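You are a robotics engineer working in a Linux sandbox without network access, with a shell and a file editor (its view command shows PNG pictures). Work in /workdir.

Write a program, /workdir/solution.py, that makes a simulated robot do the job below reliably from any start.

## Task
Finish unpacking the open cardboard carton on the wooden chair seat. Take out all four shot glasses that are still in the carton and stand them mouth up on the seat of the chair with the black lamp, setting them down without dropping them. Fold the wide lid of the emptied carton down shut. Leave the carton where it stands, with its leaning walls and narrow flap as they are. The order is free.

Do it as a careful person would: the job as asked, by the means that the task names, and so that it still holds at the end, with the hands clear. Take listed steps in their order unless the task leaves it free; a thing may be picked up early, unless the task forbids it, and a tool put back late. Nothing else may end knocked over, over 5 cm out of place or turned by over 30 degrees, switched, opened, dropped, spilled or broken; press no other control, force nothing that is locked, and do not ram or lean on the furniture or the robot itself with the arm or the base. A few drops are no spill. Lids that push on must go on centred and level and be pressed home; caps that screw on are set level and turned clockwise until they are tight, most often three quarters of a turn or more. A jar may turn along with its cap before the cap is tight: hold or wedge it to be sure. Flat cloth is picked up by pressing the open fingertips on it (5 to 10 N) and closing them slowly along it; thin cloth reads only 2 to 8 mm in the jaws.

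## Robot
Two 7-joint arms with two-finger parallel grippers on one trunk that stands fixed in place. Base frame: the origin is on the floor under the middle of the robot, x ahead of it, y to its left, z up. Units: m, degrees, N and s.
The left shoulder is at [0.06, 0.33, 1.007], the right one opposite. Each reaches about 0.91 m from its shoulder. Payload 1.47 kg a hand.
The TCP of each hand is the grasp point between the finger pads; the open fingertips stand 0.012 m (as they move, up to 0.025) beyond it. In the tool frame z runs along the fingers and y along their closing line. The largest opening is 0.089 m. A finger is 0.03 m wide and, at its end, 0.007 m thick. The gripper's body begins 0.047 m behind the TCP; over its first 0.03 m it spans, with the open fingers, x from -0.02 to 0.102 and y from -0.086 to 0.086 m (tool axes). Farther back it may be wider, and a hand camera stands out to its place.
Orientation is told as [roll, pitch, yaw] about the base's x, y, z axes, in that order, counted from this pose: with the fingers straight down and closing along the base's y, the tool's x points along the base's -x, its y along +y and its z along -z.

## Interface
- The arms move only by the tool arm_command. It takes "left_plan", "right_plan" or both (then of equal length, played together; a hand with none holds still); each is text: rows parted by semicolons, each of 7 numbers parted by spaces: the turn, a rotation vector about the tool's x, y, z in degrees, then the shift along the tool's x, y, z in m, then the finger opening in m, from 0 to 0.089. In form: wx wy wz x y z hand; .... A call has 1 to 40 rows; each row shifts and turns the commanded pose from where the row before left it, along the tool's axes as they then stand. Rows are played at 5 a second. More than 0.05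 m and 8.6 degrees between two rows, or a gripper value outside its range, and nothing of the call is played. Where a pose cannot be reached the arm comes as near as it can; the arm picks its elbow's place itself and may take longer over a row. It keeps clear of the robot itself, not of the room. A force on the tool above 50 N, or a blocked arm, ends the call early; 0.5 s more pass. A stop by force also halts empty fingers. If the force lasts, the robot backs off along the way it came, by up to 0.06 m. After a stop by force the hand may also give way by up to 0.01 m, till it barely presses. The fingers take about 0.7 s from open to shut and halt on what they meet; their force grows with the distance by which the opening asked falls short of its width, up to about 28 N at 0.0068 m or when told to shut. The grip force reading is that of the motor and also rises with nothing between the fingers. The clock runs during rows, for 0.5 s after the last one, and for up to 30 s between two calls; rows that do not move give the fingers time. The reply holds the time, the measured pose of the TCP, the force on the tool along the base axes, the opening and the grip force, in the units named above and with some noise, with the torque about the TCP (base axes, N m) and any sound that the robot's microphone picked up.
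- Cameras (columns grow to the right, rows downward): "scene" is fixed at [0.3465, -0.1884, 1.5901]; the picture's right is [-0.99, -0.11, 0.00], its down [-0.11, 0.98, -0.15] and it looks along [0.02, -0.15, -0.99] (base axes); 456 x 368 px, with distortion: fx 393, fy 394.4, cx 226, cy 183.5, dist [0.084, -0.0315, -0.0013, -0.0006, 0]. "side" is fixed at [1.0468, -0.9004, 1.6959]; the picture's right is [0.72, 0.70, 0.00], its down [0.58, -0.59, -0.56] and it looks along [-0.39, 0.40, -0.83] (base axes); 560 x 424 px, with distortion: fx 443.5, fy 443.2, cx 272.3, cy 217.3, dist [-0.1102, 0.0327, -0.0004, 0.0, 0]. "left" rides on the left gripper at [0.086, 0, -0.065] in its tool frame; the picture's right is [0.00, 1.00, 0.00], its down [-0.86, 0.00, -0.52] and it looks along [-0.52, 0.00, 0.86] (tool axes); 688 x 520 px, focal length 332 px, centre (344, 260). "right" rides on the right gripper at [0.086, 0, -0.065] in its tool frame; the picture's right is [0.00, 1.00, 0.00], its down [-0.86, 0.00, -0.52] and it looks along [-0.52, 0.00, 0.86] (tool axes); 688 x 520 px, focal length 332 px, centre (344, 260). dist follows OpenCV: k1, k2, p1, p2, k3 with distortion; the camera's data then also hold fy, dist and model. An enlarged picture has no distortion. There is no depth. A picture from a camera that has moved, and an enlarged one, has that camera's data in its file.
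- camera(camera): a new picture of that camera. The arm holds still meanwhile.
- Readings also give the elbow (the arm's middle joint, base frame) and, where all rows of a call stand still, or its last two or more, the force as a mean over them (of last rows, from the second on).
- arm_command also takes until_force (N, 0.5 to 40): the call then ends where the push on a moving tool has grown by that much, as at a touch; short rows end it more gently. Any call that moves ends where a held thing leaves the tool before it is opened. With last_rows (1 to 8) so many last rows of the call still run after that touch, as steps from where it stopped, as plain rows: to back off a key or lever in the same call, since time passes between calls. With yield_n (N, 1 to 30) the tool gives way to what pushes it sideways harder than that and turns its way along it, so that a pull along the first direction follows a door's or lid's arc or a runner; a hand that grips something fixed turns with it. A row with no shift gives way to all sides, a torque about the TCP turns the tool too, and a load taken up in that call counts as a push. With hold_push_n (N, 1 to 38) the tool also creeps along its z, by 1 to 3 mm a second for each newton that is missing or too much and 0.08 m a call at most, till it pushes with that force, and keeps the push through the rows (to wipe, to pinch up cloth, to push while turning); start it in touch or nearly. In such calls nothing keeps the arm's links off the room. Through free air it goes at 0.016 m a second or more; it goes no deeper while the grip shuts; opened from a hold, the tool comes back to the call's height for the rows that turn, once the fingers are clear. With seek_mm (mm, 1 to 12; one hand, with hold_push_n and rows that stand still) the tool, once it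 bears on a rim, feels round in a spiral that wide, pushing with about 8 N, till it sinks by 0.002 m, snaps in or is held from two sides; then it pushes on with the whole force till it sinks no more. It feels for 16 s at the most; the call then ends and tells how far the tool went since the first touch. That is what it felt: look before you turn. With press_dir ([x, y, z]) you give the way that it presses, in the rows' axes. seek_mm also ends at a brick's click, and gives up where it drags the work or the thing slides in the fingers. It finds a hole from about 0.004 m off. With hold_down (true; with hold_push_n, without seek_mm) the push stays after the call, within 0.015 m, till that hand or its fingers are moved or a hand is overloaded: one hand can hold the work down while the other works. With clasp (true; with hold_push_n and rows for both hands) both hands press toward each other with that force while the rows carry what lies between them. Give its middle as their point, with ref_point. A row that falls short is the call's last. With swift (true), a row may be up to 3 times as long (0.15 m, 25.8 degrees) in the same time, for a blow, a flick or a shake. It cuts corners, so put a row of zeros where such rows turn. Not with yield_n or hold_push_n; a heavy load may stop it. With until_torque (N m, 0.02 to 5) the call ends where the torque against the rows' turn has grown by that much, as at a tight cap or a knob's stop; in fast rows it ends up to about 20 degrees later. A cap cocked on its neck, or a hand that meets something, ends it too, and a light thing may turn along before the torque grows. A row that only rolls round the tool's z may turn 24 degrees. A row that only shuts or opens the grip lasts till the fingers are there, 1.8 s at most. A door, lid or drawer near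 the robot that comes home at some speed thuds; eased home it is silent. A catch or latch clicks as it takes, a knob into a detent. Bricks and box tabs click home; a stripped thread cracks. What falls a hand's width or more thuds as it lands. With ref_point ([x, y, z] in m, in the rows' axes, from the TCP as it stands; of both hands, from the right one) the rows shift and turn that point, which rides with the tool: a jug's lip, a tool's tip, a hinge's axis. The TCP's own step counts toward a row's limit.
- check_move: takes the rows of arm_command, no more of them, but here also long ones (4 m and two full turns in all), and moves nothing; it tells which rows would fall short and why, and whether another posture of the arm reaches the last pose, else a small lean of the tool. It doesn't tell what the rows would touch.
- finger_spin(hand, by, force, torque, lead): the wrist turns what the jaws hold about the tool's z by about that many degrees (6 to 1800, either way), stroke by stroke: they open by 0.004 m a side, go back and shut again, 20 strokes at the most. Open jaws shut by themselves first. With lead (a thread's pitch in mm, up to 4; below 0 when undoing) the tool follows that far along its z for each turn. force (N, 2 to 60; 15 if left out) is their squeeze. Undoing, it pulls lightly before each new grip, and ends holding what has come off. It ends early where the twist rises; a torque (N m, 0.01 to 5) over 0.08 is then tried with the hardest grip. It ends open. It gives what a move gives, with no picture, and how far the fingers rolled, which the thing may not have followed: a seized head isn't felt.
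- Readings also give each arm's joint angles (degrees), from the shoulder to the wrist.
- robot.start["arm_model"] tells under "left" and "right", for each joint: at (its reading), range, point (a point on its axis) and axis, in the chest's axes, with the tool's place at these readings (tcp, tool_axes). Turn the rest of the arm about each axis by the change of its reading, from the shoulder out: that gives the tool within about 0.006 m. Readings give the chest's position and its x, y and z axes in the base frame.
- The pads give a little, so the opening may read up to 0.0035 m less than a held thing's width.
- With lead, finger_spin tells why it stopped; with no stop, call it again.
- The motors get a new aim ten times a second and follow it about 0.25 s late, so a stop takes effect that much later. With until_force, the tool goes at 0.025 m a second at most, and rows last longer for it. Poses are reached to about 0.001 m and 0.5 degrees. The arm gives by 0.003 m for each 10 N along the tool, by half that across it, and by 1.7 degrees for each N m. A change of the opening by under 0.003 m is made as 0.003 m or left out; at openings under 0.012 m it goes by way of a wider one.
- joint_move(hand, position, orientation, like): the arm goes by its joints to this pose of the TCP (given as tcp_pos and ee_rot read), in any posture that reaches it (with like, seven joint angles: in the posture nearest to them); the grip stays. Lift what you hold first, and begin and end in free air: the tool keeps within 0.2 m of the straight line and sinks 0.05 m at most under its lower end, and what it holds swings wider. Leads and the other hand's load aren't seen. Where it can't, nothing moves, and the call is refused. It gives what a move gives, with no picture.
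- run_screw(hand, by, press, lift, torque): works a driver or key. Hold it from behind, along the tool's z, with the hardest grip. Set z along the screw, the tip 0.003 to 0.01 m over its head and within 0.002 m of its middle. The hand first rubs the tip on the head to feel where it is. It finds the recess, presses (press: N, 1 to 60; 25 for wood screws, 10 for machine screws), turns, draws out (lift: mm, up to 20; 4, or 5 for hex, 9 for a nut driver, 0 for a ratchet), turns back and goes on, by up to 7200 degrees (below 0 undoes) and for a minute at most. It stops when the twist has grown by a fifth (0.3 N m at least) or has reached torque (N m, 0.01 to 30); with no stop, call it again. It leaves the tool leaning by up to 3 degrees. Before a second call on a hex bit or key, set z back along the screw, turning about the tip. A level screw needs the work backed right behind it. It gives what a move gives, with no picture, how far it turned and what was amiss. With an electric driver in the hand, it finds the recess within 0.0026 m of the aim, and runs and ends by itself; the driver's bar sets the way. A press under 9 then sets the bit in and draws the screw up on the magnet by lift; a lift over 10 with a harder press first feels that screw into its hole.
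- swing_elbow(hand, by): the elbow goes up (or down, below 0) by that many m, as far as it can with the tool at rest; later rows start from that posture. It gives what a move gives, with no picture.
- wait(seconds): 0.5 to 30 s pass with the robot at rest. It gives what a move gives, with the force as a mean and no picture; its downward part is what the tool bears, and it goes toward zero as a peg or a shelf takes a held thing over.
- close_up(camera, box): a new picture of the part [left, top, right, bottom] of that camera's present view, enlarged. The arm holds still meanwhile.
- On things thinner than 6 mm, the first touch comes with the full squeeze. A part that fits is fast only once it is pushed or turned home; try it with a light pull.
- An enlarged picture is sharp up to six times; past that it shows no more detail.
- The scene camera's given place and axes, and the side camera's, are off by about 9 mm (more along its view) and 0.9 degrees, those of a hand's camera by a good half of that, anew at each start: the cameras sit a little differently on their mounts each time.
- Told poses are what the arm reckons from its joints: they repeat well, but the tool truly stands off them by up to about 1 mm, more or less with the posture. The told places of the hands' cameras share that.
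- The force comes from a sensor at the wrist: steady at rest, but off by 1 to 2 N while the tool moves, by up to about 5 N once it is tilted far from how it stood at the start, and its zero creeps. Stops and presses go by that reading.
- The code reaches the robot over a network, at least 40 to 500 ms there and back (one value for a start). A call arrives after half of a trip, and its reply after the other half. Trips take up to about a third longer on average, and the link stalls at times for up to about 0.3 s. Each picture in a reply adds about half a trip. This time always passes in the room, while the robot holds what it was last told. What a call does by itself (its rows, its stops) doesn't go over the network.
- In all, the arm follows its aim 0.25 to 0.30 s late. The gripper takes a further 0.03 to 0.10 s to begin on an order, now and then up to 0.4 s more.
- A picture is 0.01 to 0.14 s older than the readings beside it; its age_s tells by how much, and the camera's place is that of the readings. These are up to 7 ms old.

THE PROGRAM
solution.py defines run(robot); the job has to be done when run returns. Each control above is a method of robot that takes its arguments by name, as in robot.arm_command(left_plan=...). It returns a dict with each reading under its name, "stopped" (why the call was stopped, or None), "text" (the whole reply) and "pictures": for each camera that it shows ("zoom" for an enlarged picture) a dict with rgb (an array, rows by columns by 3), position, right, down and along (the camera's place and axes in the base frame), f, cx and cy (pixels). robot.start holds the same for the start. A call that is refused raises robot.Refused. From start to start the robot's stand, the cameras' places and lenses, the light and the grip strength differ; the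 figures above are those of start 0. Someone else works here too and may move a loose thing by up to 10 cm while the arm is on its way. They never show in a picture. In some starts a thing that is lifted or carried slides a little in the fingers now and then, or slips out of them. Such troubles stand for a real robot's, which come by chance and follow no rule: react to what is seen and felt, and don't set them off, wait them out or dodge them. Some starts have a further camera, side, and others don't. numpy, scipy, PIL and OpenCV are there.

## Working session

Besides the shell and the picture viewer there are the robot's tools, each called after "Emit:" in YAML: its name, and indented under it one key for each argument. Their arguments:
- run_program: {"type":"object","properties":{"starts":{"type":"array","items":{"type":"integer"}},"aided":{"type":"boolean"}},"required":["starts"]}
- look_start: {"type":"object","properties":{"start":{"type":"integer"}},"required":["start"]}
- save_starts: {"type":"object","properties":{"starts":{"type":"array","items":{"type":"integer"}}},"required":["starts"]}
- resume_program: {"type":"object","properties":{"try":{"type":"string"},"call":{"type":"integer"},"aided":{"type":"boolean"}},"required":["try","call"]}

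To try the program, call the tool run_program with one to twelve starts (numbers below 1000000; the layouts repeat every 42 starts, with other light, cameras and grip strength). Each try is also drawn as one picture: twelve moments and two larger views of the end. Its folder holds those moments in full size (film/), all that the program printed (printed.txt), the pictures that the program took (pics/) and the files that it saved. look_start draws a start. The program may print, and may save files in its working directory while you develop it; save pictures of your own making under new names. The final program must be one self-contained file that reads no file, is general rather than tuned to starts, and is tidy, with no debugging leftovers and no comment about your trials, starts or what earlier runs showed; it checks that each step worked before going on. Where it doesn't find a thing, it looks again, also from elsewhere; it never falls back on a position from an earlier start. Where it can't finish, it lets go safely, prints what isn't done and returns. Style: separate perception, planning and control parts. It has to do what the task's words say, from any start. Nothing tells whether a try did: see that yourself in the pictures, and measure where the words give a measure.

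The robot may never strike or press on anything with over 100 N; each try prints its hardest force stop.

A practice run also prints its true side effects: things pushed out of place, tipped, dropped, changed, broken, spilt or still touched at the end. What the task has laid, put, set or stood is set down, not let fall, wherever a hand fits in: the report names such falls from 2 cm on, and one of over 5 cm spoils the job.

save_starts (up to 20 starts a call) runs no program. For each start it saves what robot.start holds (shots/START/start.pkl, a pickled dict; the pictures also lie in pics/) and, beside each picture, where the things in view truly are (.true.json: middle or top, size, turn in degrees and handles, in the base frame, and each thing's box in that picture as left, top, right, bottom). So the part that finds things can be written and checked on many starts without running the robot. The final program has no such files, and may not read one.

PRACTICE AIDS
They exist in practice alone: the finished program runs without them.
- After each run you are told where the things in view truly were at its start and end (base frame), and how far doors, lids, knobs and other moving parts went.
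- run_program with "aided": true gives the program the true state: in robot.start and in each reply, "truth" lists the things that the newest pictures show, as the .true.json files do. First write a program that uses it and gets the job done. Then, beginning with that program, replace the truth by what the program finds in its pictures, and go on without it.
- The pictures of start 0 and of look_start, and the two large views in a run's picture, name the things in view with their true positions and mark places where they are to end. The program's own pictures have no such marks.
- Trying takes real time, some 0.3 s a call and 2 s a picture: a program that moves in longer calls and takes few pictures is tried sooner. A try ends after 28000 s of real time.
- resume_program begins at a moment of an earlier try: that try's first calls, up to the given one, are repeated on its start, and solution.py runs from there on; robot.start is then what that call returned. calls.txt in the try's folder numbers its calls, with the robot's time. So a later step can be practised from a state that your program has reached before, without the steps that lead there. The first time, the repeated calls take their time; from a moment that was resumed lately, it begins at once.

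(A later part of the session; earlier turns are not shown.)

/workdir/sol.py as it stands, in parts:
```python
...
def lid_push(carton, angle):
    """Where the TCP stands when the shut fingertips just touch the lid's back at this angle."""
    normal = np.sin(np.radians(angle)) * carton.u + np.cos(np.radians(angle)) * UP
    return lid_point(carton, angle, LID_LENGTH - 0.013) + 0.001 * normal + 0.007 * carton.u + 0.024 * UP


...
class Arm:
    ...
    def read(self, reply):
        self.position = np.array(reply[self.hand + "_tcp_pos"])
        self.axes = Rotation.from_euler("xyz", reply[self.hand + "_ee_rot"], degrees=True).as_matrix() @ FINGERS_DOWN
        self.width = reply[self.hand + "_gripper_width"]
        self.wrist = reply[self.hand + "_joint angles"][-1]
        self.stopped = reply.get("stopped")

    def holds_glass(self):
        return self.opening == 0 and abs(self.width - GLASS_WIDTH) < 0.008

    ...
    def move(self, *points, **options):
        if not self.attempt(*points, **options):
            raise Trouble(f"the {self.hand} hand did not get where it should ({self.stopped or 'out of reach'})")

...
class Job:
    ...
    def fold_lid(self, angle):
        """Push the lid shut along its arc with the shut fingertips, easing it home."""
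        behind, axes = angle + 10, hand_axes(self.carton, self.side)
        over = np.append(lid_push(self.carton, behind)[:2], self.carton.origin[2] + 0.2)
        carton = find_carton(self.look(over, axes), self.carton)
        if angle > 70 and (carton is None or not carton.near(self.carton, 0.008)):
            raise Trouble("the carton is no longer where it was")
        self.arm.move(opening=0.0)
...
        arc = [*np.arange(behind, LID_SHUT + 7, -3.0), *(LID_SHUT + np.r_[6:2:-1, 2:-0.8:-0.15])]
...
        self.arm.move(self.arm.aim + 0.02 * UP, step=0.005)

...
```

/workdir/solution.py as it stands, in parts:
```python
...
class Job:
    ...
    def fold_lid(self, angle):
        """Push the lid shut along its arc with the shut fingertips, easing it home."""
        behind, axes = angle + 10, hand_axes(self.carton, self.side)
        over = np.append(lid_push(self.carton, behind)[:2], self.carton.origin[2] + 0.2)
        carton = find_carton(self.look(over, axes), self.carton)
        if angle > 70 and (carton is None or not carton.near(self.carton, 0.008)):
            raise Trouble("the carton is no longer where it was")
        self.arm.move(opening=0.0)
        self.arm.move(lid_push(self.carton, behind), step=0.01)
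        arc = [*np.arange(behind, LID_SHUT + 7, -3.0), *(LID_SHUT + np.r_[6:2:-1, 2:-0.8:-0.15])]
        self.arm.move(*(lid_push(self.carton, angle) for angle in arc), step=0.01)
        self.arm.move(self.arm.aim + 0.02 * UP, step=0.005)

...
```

Emit:
run_program:
  starts: [305,57,1234]

```text
start 305: the program ran to its end; ended at 216 s after 136 calls; force stops 0; side effects: none; picture: runs/021_start305/film.png
truly, at the start (base frame, m): shot glass middle [0.342, 0.067, 0.484], turned 138.0 degrees; right chair seat top [0.739, -0.088, 0.45], turned -45.0 degrees; shot glass middle [0.487, -0.008, 0.484], turned -87.0 degrees; shot glass middle [0.416, 0.066, 0.484], turned 147.0 degrees; shot glass middle [0.413, -0.008, 0.484], turned 139.0 degrees; chair carton lid middle [0.501, 0.112, 0.581], turned to 72.0 degrees (shut 0.0, open 100.0); lamp head middle [0.883, -0.134, 0.862], turned to -0.1 degrees (shut -20.0, open 70.0); lamp button middle [0.934, -0.083, 0.869], slid to -0.0 (shut 0.0, open 0.002); chair carton back wall middle [0.498, 0.11, 0.485], turned to 14.0 degrees (shut 0.0, open 90.0); chair carton slotted tuck middle [0.314, -0.067, 0.537], turned to 0.0 degrees (shut 0.0, open 80.0); chair carton top flap middle [0.325, -0.056, 0.514], turned to 100.0 degrees (shut 0.0, open 100.0); left wooden chair middle [0.461, 0.286, 0.467], turned -45.0 degrees; woven tray middle [0.99, -0.396, 0.752], turned -43.0 degrees; chair carton middle [0.433, 0.048, 0.483], turned -46.0 degrees
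truly, at the end (base frame, m): shot glass middle [0.542, -0.088, 0.482], turned 131.0 degrees; right chair seat top [0.739, -0.088, 0.45], turned -45.0 degrees; shot glass middle [0.595, -0.14, 0.482], turned -91.0 degrees; shot glass middle [0.634, -0.182, 0.482], turned 149.0 degrees; shot glass middle [0.679, -0.225, 0.482], turned 133.0 degrees; chair carton lid middle [0.459, 0.073, 0.533], turned to -0.0 degrees (shut 0.0, open 100.0); chair carton slotted tuck middle [0.312, -0.068, 0.536], turned to 0.0 degrees (shut 0.0, open 80.0); chair carton top flap middle [0.324, -0.057, 0.512], turned to 100.5 degrees (shut 0.0, open 100.0); chair carton middle [0.433, 0.048, 0.483], turned -46.0 degrees; chair carton front wall middle [0.357, -0.025, 0.475], turned to 45.9 degrees (shut 0.0, open 90.0); chair carton back wall middle [0.497, 0.11, 0.485], turned to 13.3 degrees (shut 0.0, open 90.0); left wooden chair middle [0.461, 0.286, 0.467], turned -45.0 degrees
truly, parts that move: chair carton lid turns from 0 (shut) to 100 (open) degrees: 72 at the start, -0 to 72 on the way, -0 at the end; lamp head turns from -20 (shut) to 70 (open) degrees: -0.1 at the start, -0.1 to -0.1 on the way, -0.1 at the end; lamp button slides from 0 (shut) to 2 (open) mm: -0 at the start, -0 to -0 on the way, -0 at the end; chair carton back wall turns from 0 (shut) to 90 (open) degrees: 14 at the start, 13.3 to 14.1 on the way, 13.3 at the end; chair carton slotted tuck turns from 0 (shut) to 80 (open) degrees: 0 at the start, 0 to 0 on the way, 0 at the end; chair carton top flap turns from 0 (shut) to 100 (open) degrees: 100 at the start, 100 to 100.5 on the way, 100.5 at the end; chair carton front wall turns from 0 (shut) to 90 (open) degrees: 45 at the start, 45 to 45.9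 on the way, 45.9 at the end; reeded glass door turns from 0 (shut) to 78 (open) degrees: 0 at the start, 0 to 0 on the way, 0 at the end
Trying again: injected.
Trying again: injected.
Done.

start 57: the program ran to its end; ended at 256 s after 150 calls; force stops 0; side effects: none; picture: runs/021_start57/film.png
truly, at the start (base frame, m): shot glass middle [0.339, -0.195, 0.484], turned 93.0 degrees; right chair seat top [0.51, -0.585, 0.45], turned -90.0 degrees; shot glass middle [0.389, -0.35, 0.484], turned -132.0 degrees; shot glass middle [0.391, -0.247, 0.484], turned 102.0 degrees; shot glass middle [0.336, -0.298, 0.484], turned 94.0 degrees; chair carton lid middle [0.484, -0.275, 0.581], turned to 72.0 degrees (shut 0.0, open 100.0); lamp head middle [0.58, -0.719, 0.862], turned to -0.1 degrees (shut -20.0, open 70.0); lamp button middle [0.651, -0.719, 0.869], slid to -0.0 (shut 0.0, open 0.002); chair carton slotted tuck middle [0.224, -0.27, 0.537], turned to 0.0 degrees (shut 0.0, open 80.0); chair carton top flap middle [0.24, -0.27, 0.514], turned to 100.0 degrees (shut 0.0, open 100.0); chair carton middle [0.39, -0.273, 0.483], turned -91.0 degrees; chair carton back wall middle [0.48, -0.275, 0.485], turned to 14.0 degrees (shut 0.0, open 90.0); chair carton front wall middle [0.285, -0.271, 0.475], turned to 45.0 degrees (shut 0.0, open 90.0); left wooden chair middle [0.578, -0.124, 0.467], turned -90.0 degrees
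truly, at the end (base frame, m): shot glass middle [0.368, -0.443, 0.482], turned 90.0 degrees; right chair seat top [0.51, -0.585, 0.45], turned -90.0 degrees; shot glass middle [0.371, -0.52, 0.482], turned -135.0 degrees; shot glass middle [0.369, -0.576, 0.482], turned 105.0 degrees; shot glass middle [0.371, -0.636, 0.482], turned 94.0 degrees; chair carton lid middle [0.426, -0.273, 0.533], turned to -0.0 degrees (shut 0.0, open 100.0); chair carton slotted tuck middle [0.223, -0.269, 0.535], turned to 0.0 degrees (shut 0.0, open 80.0); chair carton top flap middle [0.239, -0.269, 0.512], turned to 100.6 degrees (shut 0.0, open 100.0); chair carton middle [0.39, -0.272, 0.483], turned -91.0 degrees; chair carton front wall middle [0.285, -0.27, 0.475], turned to 46.0 degrees (shut 0.0, open 90.0); chair carton back wall middle [0.479, -0.274, 0.485], turned to 13.3 degrees (shut 0.0, open 90.0); left wooden chair middle [0.578, -0.124, 0.467], turned -90.0 degrees
truly, parts that move: chair carton lid turns from 0 (shut) to 100 (open) degrees: 72 at the start, -0 to 72 on the way, -0 at the end; lamp head turns from -20 (shut) to 70 (open) degrees: -0.1 at the start, -0.1 to -0.1 on the way, -0.1 at the end; lamp button slides from 0 (shut) to 2 (open) mm: -0 at the start, -0 to -0 on the way, -0 at the end; chair carton slotted tuck turns from 0 (shut) to 80 (open) degrees: 0 at the start, 0 to 0 on the way, 0 at the end; chair carton top flap turns from 0 (shut) to 100 (open) degrees: 100 at the start, 100 to 100.6 on the way, 100.6 at the end; chair carton back wall turns from 0 (shut) to 90 (open) degrees: 14 at the start, 13.3 to 14.1 on the way, 13.3 at the end; chair carton front wall turns from 0 (shut) to 90 (open) degrees: 45 at the start, 45 to 46 on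 the way, 46 at the end; reeded glass door turns from 0 (shut) to 78 (open) degrees: 0 at the start, 0 to 0 on the way, 0 at the end
Trying again: injected.
Trying again: injected.
Done.

start 1234: the program ran to its end; ended at 214 s after 136 calls; force stops 0; side effects: none; picture: runs/021_start1234/film.png
truly, at the start (base frame, m): shot glass middle [0.377, 0.031, 0.484], turned 138.0 degrees; right chair seat top [0.774, -0.123, 0.45], turned -45.0 degrees; shot glass middle [0.522, -0.043, 0.484], turned -87.0 degrees; shot glass middle [0.451, 0.031, 0.484], turned 147.0 degrees; shot glass middle [0.448, -0.043, 0.484], turned 139.0 degrees; chair carton lid middle [0.536, 0.077, 0.581], turned to 72.0 degrees (shut 0.0, open 100.0); lamp head middle [0.918, -0.169, 0.862], turned to -0.1 degrees (shut -20.0, open 70.0); chair carton slotted tuck middle [0.349, -0.102, 0.537], turned to 0.0 degrees (shut 0.0, open 80.0); chair carton top flap middle [0.361, -0.091, 0.514], turned to 100.0 degrees (shut 0.0, open 100.0); lamp button middle [0.969, -0.118, 0.869], slid to -0.0 (shut 0.0, open 0.002); chair carton front wall middle [0.393, -0.06, 0.475], turned to 45.0 degrees (shut 0.0, open 90.0); chair carton middle [0.469, 0.012, 0.483], turned -46.0 degrees; chair carton back wall middle [0.534, 0.074, 0.485], turned to 14.0 degrees (shut 0.0, open 90.0); left wooden chair middle [0.496, 0.25, 0.467], turned -45.0 degrees; right wooden chair middle [0.817, -0.067, 0.467], turned -45.0 degrees
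truly, at the end (base frame, m): shot glass middle [0.575, -0.122, 0.482], turned 138.0 degrees; right chair seat top [0.774, -0.123, 0.45], turned -45.0 degrees; shot glass middle [0.631, -0.174, 0.482], turned -84.0 degrees; shot glass middle [0.669, -0.217, 0.482], turned 149.0 degrees; shot glass middle [0.712, -0.257, 0.482], turned 135.0 degrees; chair carton lid middle [0.495, 0.037, 0.533], turned to -0.0 degrees (shut 0.0, open 100.0); chair carton slotted tuck middle [0.348, -0.103, 0.536], turned to 0.0 degrees (shut 0.0, open 80.0); chair carton top flap middle [0.36, -0.092, 0.513], turned to 100.4 degrees (shut 0.0, open 100.0); chair carton middle [0.469, 0.012, 0.483], turned -46.0 degrees; chair carton front wall middle [0.393, -0.06, 0.475], turned to 45.8 degrees (shut 0.0, open 90.0); chair carton back wall middle [0.533, 0.074, 0.485], turned to 13.3 degrees (shut 0.0, open 90.0); left wooden chair middle [0.496, 0.25, 0.467], turned -45.0 degrees
truly, parts that move: chair carton lid turns from 0 (shut) to 100 (open) degrees: 72 at the start, -0 to 72 on the way, -0 at the end; lamp head turns from -20 (shut) to 70 (open) degrees: -0.1 at the start, -0.1 to -0.1 on the way, -0.1 at the end; chair carton slotted tuck turns from 0 (shut) to 80 (open) degrees: 0 at the start, 0 to 0 on the way, 0 at the end; chair carton top flap turns from 0 (shut) to 100 (open) degrees: 100 at the start, 100 to 100.4 on the way, 100.4 at the end; lamp button slides from 0 (shut) to 2 (open) mm: -0 at the start, -0 to -0 on the way, -0 at the end; chair carton front wall turns from 0 (shut) to 90 (open) degrees: 45 at the start, 45 to 45.8 on the way, 45.8 at the end; chair carton back wall turns from 0 (shut) to 90 (open) degrees: 14 at the start, 13.3 to 14.1 on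 the way, 13.3 at the end; reeded glass door turns from 0 (shut) to 78 (open) degrees: 0 at the start, 0 to 0 on the way, 0 at the end
Trying again: injected.
Trying again: injected.
Done.
```

```bash
cd /workdir && python - <<'EOF'
s=open('sol.py').read()
def rep(a,b):
    global s
    assert s.count(a)==1,(s.count(a),a)
    s=s.replace(a,b)
rep('self.arm.move(lid_push(self.carton, behind), step=0.01)','self.arm.move(lid_push(self.carton, behind), step=0.01, until_force=4)')
rep('self.arm.move(*(lid_push(self.carton, angle) for angle in arc), step=0.01)','self.arm.move(*(lid_push(self.carton, angle) for angle in arc), step=0.01, until_force=8)')
open('sol.py','w').write(s)
EOF
sed -n '/^# Control/,$p' sol.py; awk 'length>120{print FILENAME": "FNR": "length}' sol.py; python -m pyflakes sol.py 2>&1 | head
```

```text
# Control
# ------------------------------------------------------------------------------------------------

class Arm:
    """One arm, moved by poses in the base frame."""

    def __init__(self, robot, hand):
        self.robot, self.hand = robot, hand
        self.read(robot.start)
        self.aim, self.aim_axes, self.opening = self.position, self.axes, WIDE_OPEN

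    def read(self, reply):
        self.position = np.array(reply[self.hand + "_tcp_pos"])
        self.axes = Rotation.from_euler("xyz", reply[self.hand + "_ee_rot"], degrees=True).as_matrix() @ FINGERS_DOWN
        self.width = reply[self.hand + "_gripper_width"]
        self.wrist = reply[self.hand + "_joint angles"][-1]
        self.stopped = reply.get("stopped")

    def holds_glass(self):
        return self.opening == 0 and abs(self.width - GLASS_WIDTH) < 0.008

    def rows(self, points, axes, step):
        """Rows that lead through the points, turning to the axes on the way to the first."""
        here, now, rows = self.aim, self.aim_axes, []
        for point in points:
            turn = Rotation.from_matrix(now.T @ axes).as_rotvec(degrees=True)
            count = int(np.ceil(max(np.linalg.norm(point - here) / step, np.linalg.norm(turn) / 8) - 1e-6))
            for _ in range(count):
                rows.append([*turn / count, *now.T @ (point - here) / count, self.opening])
                now = now @ Rotation.from_rotvec(turn / count, degrees=True).as_matrix()
            here = point
        return rows or [[0, 0, 0, 0, 0, 0, self.opening]]

    def attempt(self, *points, axes=None, opening=None, step=0.04, **options):
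        """Go through the points. Tells whether the hand got to the last one without a stop."""
        axes = self.aim_axes if axes is None else axes
        self.opening = self.opening if opening is None else opening
        goal = points[-1] if points else self.aim
        rows = self.rows(points, axes, step)
        for first in range(0, len(rows), 40):
            plan = ";".join(" ".join(f"{value:.5f}" for value in row) for row in rows[first:first + 40])
            self.read(self.robot.arm_command(**{self.hand + "_plan": plan}, **options))
            if self.stopped:
                break
        if not self.stopped and np.linalg.norm(self.position - goal) > 0.0025:
            self.read(self.robot.wait(seconds=0.5))
        miss, twist = self.position - goal, Rotation.from_matrix(axes.T @ self.axes).as_rotvec()
        arrived = not self.stopped and np.linalg.norm(miss) < 0.004 and np.linalg.norm(twist) < 0.035
        # Rows count from the commanded pose, which isn't told: follow it by the readings.
        share = 0.3 if arrived else 1.0
        self.aim, self.aim_axes = goal + share * miss, axes @ Rotation.from_rotvec(share * twist).as_matrix()
        return arrived

    def move(self, *points, **options):
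        if not self.attempt(*points, **options):
            raise Trouble(f"the {self.hand} hand did not get where it should ({self.stopped or 'out of reach'})")

    def carry(self, *points, step):
        self.move(*points, step=step)
        if not self.holds_glass():
            raise Trouble("the glass slipped out of the jaws")

    def jump(self, point, axes, swing=0.0):
        """Go to a pose in free air with the elbow up, and swung aside by so many degrees."""
        angles = Rotation.from_matrix(axes @ FINGERS_DOWN).as_euler("xyz", degrees=True)
        heading = np.degrees(np.arctan2(*(point[:2] - SHOULDERS[self.hand])[::-1]))
        sign = 1 if self.hand == "right" else -1
        posture = [sign * heading + swing, 10, -swing, 145, swing, 30,
                   sign * (heading - angles[2]) % 360 - 180 - swing]
        try:
            self.read(self.robot.joint_move(hand=self.hand, position=point.tolist(), orientation=angles.tolist(),
                                            like=[float(angle) for angle in posture]))
            self.aim, self.aim_axes = self.position, self.axes
        except self.robot.Refused:
            self.attempt(point, axes=axes)

    def unwind(self, point, axes):
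        """If the wrist is nearly wound up, go to this high pose and change to a posture that frees it."""
        if abs(self.wrist) > 150:
            swing = 40 * np.sign(self.wrist)
            self.attempt(point, axes=axes)
            self.jump(point, axes, swing)

    def park(self):
        """Draw the hand back, high and to its own side, out of the way of arm and cameras."""
        rest = np.array([0.28, np.sign(SHOULDERS[self.hand][1]) * 0.4, 0.95])
        self.attempt(np.append(self.aim[:2], max(self.aim[2], 0.9)), rest, opening=WIDE_OPEN)


class Job:
    """The steps of the job, each with its check."""

    def __init__(self, robot):
        self.robot = robot
        self.arms = {hand: Arm(robot, hand) for hand in SHOULDERS}
        self.arm = self.carton = self.lamp = self.side = self.seat = None
        self.mount = np.zeros(6)
        self.packed, self.standing, self.used_spots = [], [], []
        self.lid_shut = False

    # Looking

    def photograph(self, camera):
        picture = self.robot.camera(camera=camera)["pictures"][camera]
        working = self.arm is not None and camera == self.arm.hand
        return View(picture, self.mount if working else np.zeros(6), on_hand=camera in self.arms)

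    def look(self, point, axes):
        self.arm.move(point, axes=axes, opening=WIDE_OPEN)
        return self.photograph(self.arm.hand)

    def look_from(self, place):
        return self.look(*viewpoint(self.carton, self.side, place))

    def room_views(self):
        """Sets of views of the room: those at hand, then with the arms drawn back, then from the hands."""
        pictures = self.robot.start["pictures"]
        yield {name: View(picture, on_hand=name in self.arms) for name, picture in pictures.items()}
        for arm in self.arms.values():
            arm.park()
        views = {name: self.photograph(name) for name in pictures}
        yield views
        for hand, arm in self.arms.items():
            for offset in (0.3, 0.0):
                arm.attempt(np.array([0.4, np.sign(SHOULDERS[hand][1]) * offset, 1.0]))
                views[hand, offset] = self.photograph(hand)
            arm.park()
        yield views

    def survey(self):
        """Find carton and lamp, bring the nearer hand over the carton and calibrate its camera."""
        room = Frame([0.5, 0.0, USUAL_SEAT_HEIGHT + CARTON_HEIGHT])
        for stage, views in enumerate(self.room_views()):
            searched = views.values() if stage else [views["scene"]]
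            for score, carton in sorted((spot_carton(view, room, (0.35, 0.65)) for view in searched),
                                        key=lambda fit: -fit[0])[:3]:
                lamp = find_lamp(views.values(), carton) if score > 1.15 else None
                if lamp is not None and self.take_stand(carton, lamp):
                    return
        raise Trouble("the carton and the lamp were not found")

    def take_stand(self, carton, lamp):
        """Tells whether the hand's camera confirms the carton and the lamp's seat."""
        self.carton, self.lamp, self.mount = carton, lamp, np.zeros(6)
        self.side = np.sign(carton.local(lamp)[1])
        work = carton.point(0, 0.15 * self.side)
        self.arm, idle = sorted(self.arms.values(), key=lambda arm: apart(work, SHOULDERS[arm.hand]))
        idle.park()
        self.arm.jump(*viewpoint(carton, self.side, HIGH_VIEW))
        for _ in range(3):
            carton = find_carton(self.look_from(HIGH_VIEW), self.carton, np.arange(-0.024, 0.025, 0.006))
            if carton is None:
                return False
            self.carton = carton
            places = (HIGH_VIEW, NEAR_SIDE_VIEW, OVER_VIEW, FAR_SIDE_VIEW, SEAT_VIEW)
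            views = [self.look_from(place) for place in places]
            fit = calibrate(views[:4], carton, find_fingertips(views))
            if fit is not None:
                self.mount, carton.origin[2] = fit
                self.seat = map_seat([View(view.picture, self.mount) for view in views[::4]], carton, lamp)
                return self.seat is not None
        return False

    def locate_carton(self, place):
        """Find the carton anew from this place, or else from higher up. Gives the view."""
        for place in (place, HIGH_VIEW, place):
            view = self.look_from(place)
            carton = find_carton(view, self.carton)
            if carton is not None:
                before, self.carton = self.carton, carton
                if carton.near(before, 0.02):
                    return view
        raise Trouble("the carton is not in sight")

    def look_at_seat(self, place):
        """Gives the glasses that stand mouth up on the lamp's seat, and notes where the lamp is now."""
        view = self.look_from(place)
        lamp = find_lamp([view], self.carton)
        if lamp is not None and 0.04 < apart(lamp, self.lamp) < 0.15:
            self.lamp = lamp
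        points, margin = self.seat
        rims = find_rims(view, self.carton.at(0.05, 0.3 * self.side, -0.002), (0.17, 0.19), least=0.56)
        return [rim for rim in rims if margin[np.argmin(apart(points, rim))] > 0.025]

    def look_into_carton(self, place):
        """Gives the glasses that stand in the carton."""
        view = self.locate_carton(place)
        return [rim for rim in find_rims(view, self.carton, (0.1, HALF_WIDTH)) if in_carton(self.carton, rim)]

    def take_stock(self):
        """Count all glasses, and look again from elsewhere while one is missing."""
        self.standing, self.packed = [], []
        for seat_place, carton_place in zip((SEAT_VIEW, STEEP_SEAT_VIEW, FAR_SIDE_VIEW),
                                            (OVER_VIEW, NEAR_SIDE_VIEW, FAR_SIDE_VIEW)):
            self.standing = merge(self.standing, self.look_at_seat(seat_place))
            self.packed = merge(self.packed, self.look_into_carton(carton_place))
            if len(self.standing) + len(self.packed) >= GLASS_COUNT:
                return

    def look_closely(self, glass):
        """Look at one glass from just over its channel. Gives the middle of its rim."""
        channel = self.carton.at(MIDDLE, self.carton.local(glass)[1])
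        view = self.look(channel.point(0, 0, 0.08), hand_axes(self.carton, self.side))
        (score, carton), rims = refine_carton(view, self.carton), find_rims(view, channel, (0.04, 0.006))
        if not rims or score < 0.6 and apart(rims[0], glass) > 0.012:
            raise Trouble("the glass or the carton is no longer where it was")
        self.carton = carton if score >= 0.6 else self.carton
        return rims[0]

    # Handling

    def slide_glass(self, glass, distance):
        """Hook one finger into a glass and draw it along its channel, away from the divider."""
        arm, way = self.arm, np.sign(distance) * self.carton.u
        hook = glass + 0.017 * way + 0.002 * UP
        arm.move(hook + 0.035 * UP, axes=hand_axes(self.carton, self.side), opening=0.026)
        arm.move(hook, step=0.01, until_force=3)
        arm.move(opening=0.015)
        arm.attempt(hook + (abs(distance) + 0.004) * way, step=0.004, until_force=3)
        arm.move(arm.aim - 0.004 * way, opening=0.026, step=0.002)
        arm.move(arm.aim + 0.035 * UP, step=0.015)

    def pick(self, glass):
        """Bring a glass to the middle of its channel and take it from outside."""
        self.arm.unwind(self.carton.point(MIDDLE, self.carton.local(glass)[1], 0.26), hand_axes(self.carton, self.side))
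        for _ in range(3):
            glass = self.look_closely(glass)
            distance = MIDDLE - self.carton.local(glass)[0]
            if abs(distance) < 0.007:
                break
            self.slide_glass(glass, distance)
            glass = glass + distance * self.carton.u
        else:
            raise Trouble("the glass does not slide")
        grasp = glass + GRASP * UP
        self.arm.move(grasp + 0.035 * UP, axes=hand_axes(self.carton, self.side), opening=0.06)
        self.arm.move(grasp, step=0.01, until_force=3)
        self.arm.move(opening=0.0)
        if not self.arm.holds_glass():
            raise Trouble("the jaws missed the glass")
        return grasp

    def set_down(self):
        """Lower the held glass till it stands, and let go."""
        floor = np.append(self.arm.aim[:2], self.carton.origin[2] + GRASP - 0.014)
        self.arm.attempt(floor, step=0.002, until_force=2.5)
        if not self.arm.stopped:
            raise Trouble("the glass touched nothing")
        self.arm.move(opening=0.065)

    def unpack_glass(self, glass):
        """Move one glass to the seat; if it can't be set down there, put it back."""
        taken = merge(self.standing, self.used_spots)
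        spot = choose_spot(self.seat, self.carton, self.lamp, SHOULDERS[self.arm.hand], taken, len(self.packed))
        if spot is None:
            raise Trouble("no free spot on the seat is within reach")
        grasp = self.pick(glass)
        lifted, *path = carry_path(self.carton, grasp, spot, taken)
        try:
            self.arm.carry(lifted, step=0.015)
            self.arm.carry(*path, step=0.02)
            self.set_down()
        except Trouble:
            if self.arm.holds_glass():
                self.used_spots.append(spot)
                self.arm.attempt(np.append(self.arm.aim[:2], lifted[2]), lifted, step=0.02)
                self.set_down()
            raise
        self.used_spots.append(spot)

    def withdraw(self):
        """Loosen the jaws and rise straight up, higher than the lid."""
        arm = self.arm
        if arm.opening < 0.026 or arm.holds_glass():
            arm.attempt(opening=0.06 if arm.width > 0.03 else 0.026)
        arm.attempt(np.append(arm.aim[:2], max(arm.aim[2], self.carton.origin[2] + 0.17)), step=0.02)

    def unpack(self):
        """Take out the glasses, those nearest to the lamp's seat first."""
        for _ in range(3 * GLASS_COUNT):
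            self.take_stock()
            if not self.packed:
                return
            try:
                self.unpack_glass(max(self.packed, key=lambda glass: self.side * self.carton.local(glass)[1]))
            except Trouble as trouble:
                print(f"Trying again: {trouble}.")
            self.withdraw()
        raise Trouble("a glass would not come out")

    def fold_lid(self, angle):
        """Push the lid shut along its arc with the shut fingertips, easing it home."""
        behind, axes = angle + 10, hand_axes(self.carton, self.side)
        over = np.append(lid_push(self.carton, behind)[:2], self.carton.origin[2] + 0.2)
        carton = find_carton(self.look(over, axes), self.carton)
        if angle > 70 and (carton is None or not carton.near(self.carton, 0.008)):
            raise Trouble("the carton is no longer where it was")
        self.arm.move(opening=0.0)
        self.arm.move(lid_push(self.carton, behind), step=0.01, until_force=4)
        arc = [*np.arange(behind, LID_SHUT + 7, -3.0), *(LID_SHUT + np.r_[6:2:-1, 2:-0.8:-0.15])]
        self.arm.move(*(lid_push(self.carton, angle) for angle in arc), step=0.01, until_force=8)
        self.arm.move(self.arm.aim + 0.02 * UP, step=0.005)

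    def lid_angle(self):
        """How far the lid stands open, also if the carton is no longer where it was."""
        for place in (HIGH_VIEW, OVER_VIEW, HIGH_VIEW):
            view = self.look_from(place)
            angle = find_lid(view, self.carton)
            if angle is None or angle > LID_SHUT + LID_PLAY:
                self.carton = find_carton(view, self.carton) or self.carton
                angle = find_lid(view, self.carton)
            if angle is not None:
                return angle
        raise Trouble("the lid is not in sight")

    def shut_lid(self):
        for _ in range(5):
            angle = self.lid_angle()
            self.lid_shut = angle <= LID_SHUT + LID_PLAY
            if self.lid_shut:
                return
            try:
                self.fold_lid(angle)
            except Trouble as trouble:
                print(f"Trying again: {trouble}.")
            self.withdraw()

    def report(self):
        undone = []
        if len(self.standing) < GLASS_COUNT:
            undone.append(f"only {len(self.standing)} of {GLASS_COUNT} glasses stand on the lamp's chair")
        if not self.lid_shut:
            undone.append("the lid is not shut")
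        print(f"Not done: {'; '.join(undone)}." if undone else "Done.")


def run(robot):
    job = Job(robot)
    try:
        job.survey()
        job.unpack()
        job.shut_lid()
    except (Trouble, robot.Refused) as trouble:
        print(f"Giving up: {trouble}.")
        if job.arm is not None:
            job.withdraw()
    job.report()
python3.13: No module named pyflakes
```

View /workdir/runs/021_start57/film.png

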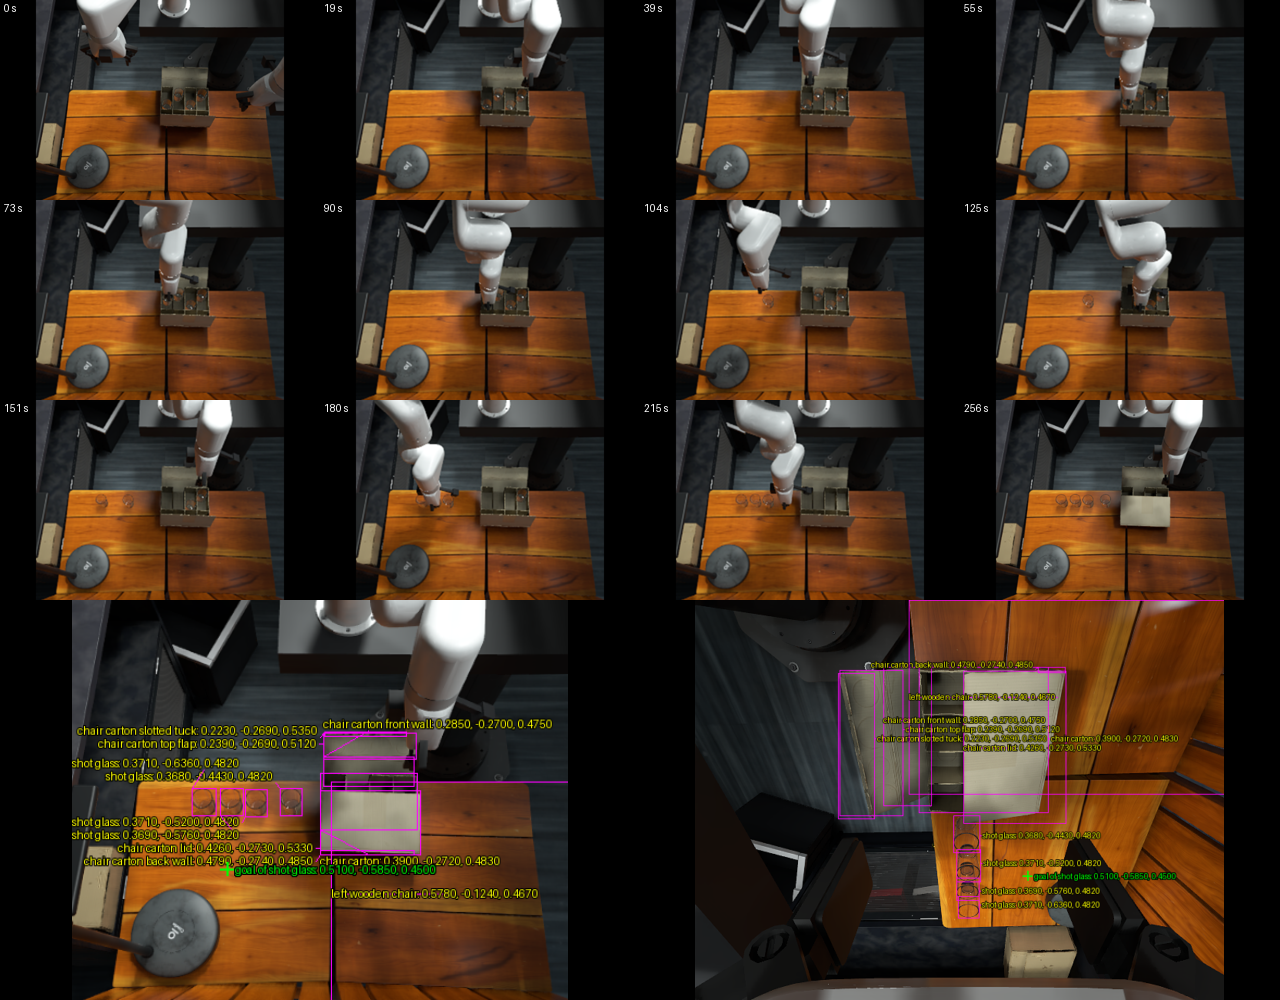

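```bash
cd /workdir && python - <<'EOF'
s=open('sol.py').read()
a='''        except Trouble:
            if self.arm.holds_glass():'''
assert s.count(a)==1
s=s.replace(a,'''        except (Trouble, self.robot.Refused):
            if self.arm.holds_glass():''')
open('sol.py','w').write(s)
EOF
cp sol.py solution.py && python -c "import solution" && grep -nE "open\(|pickle|truth|_log|TODO|END\b" solution.py; grep -n "print(" solution.py; md5sum solution.py; wc -l solution.py
```

```text
746:                print(f"Trying again: {trouble}.")
784:                print(f"Trying again: {trouble}.")
793:        print(f"Not done: {'; '.join(undone)}." if undone else "Done.")
803:        print(f"Giving up: {trouble}.")
bbb138c5be9f0e784ff1efe775aedce0  solution.py
806 solution.py
```

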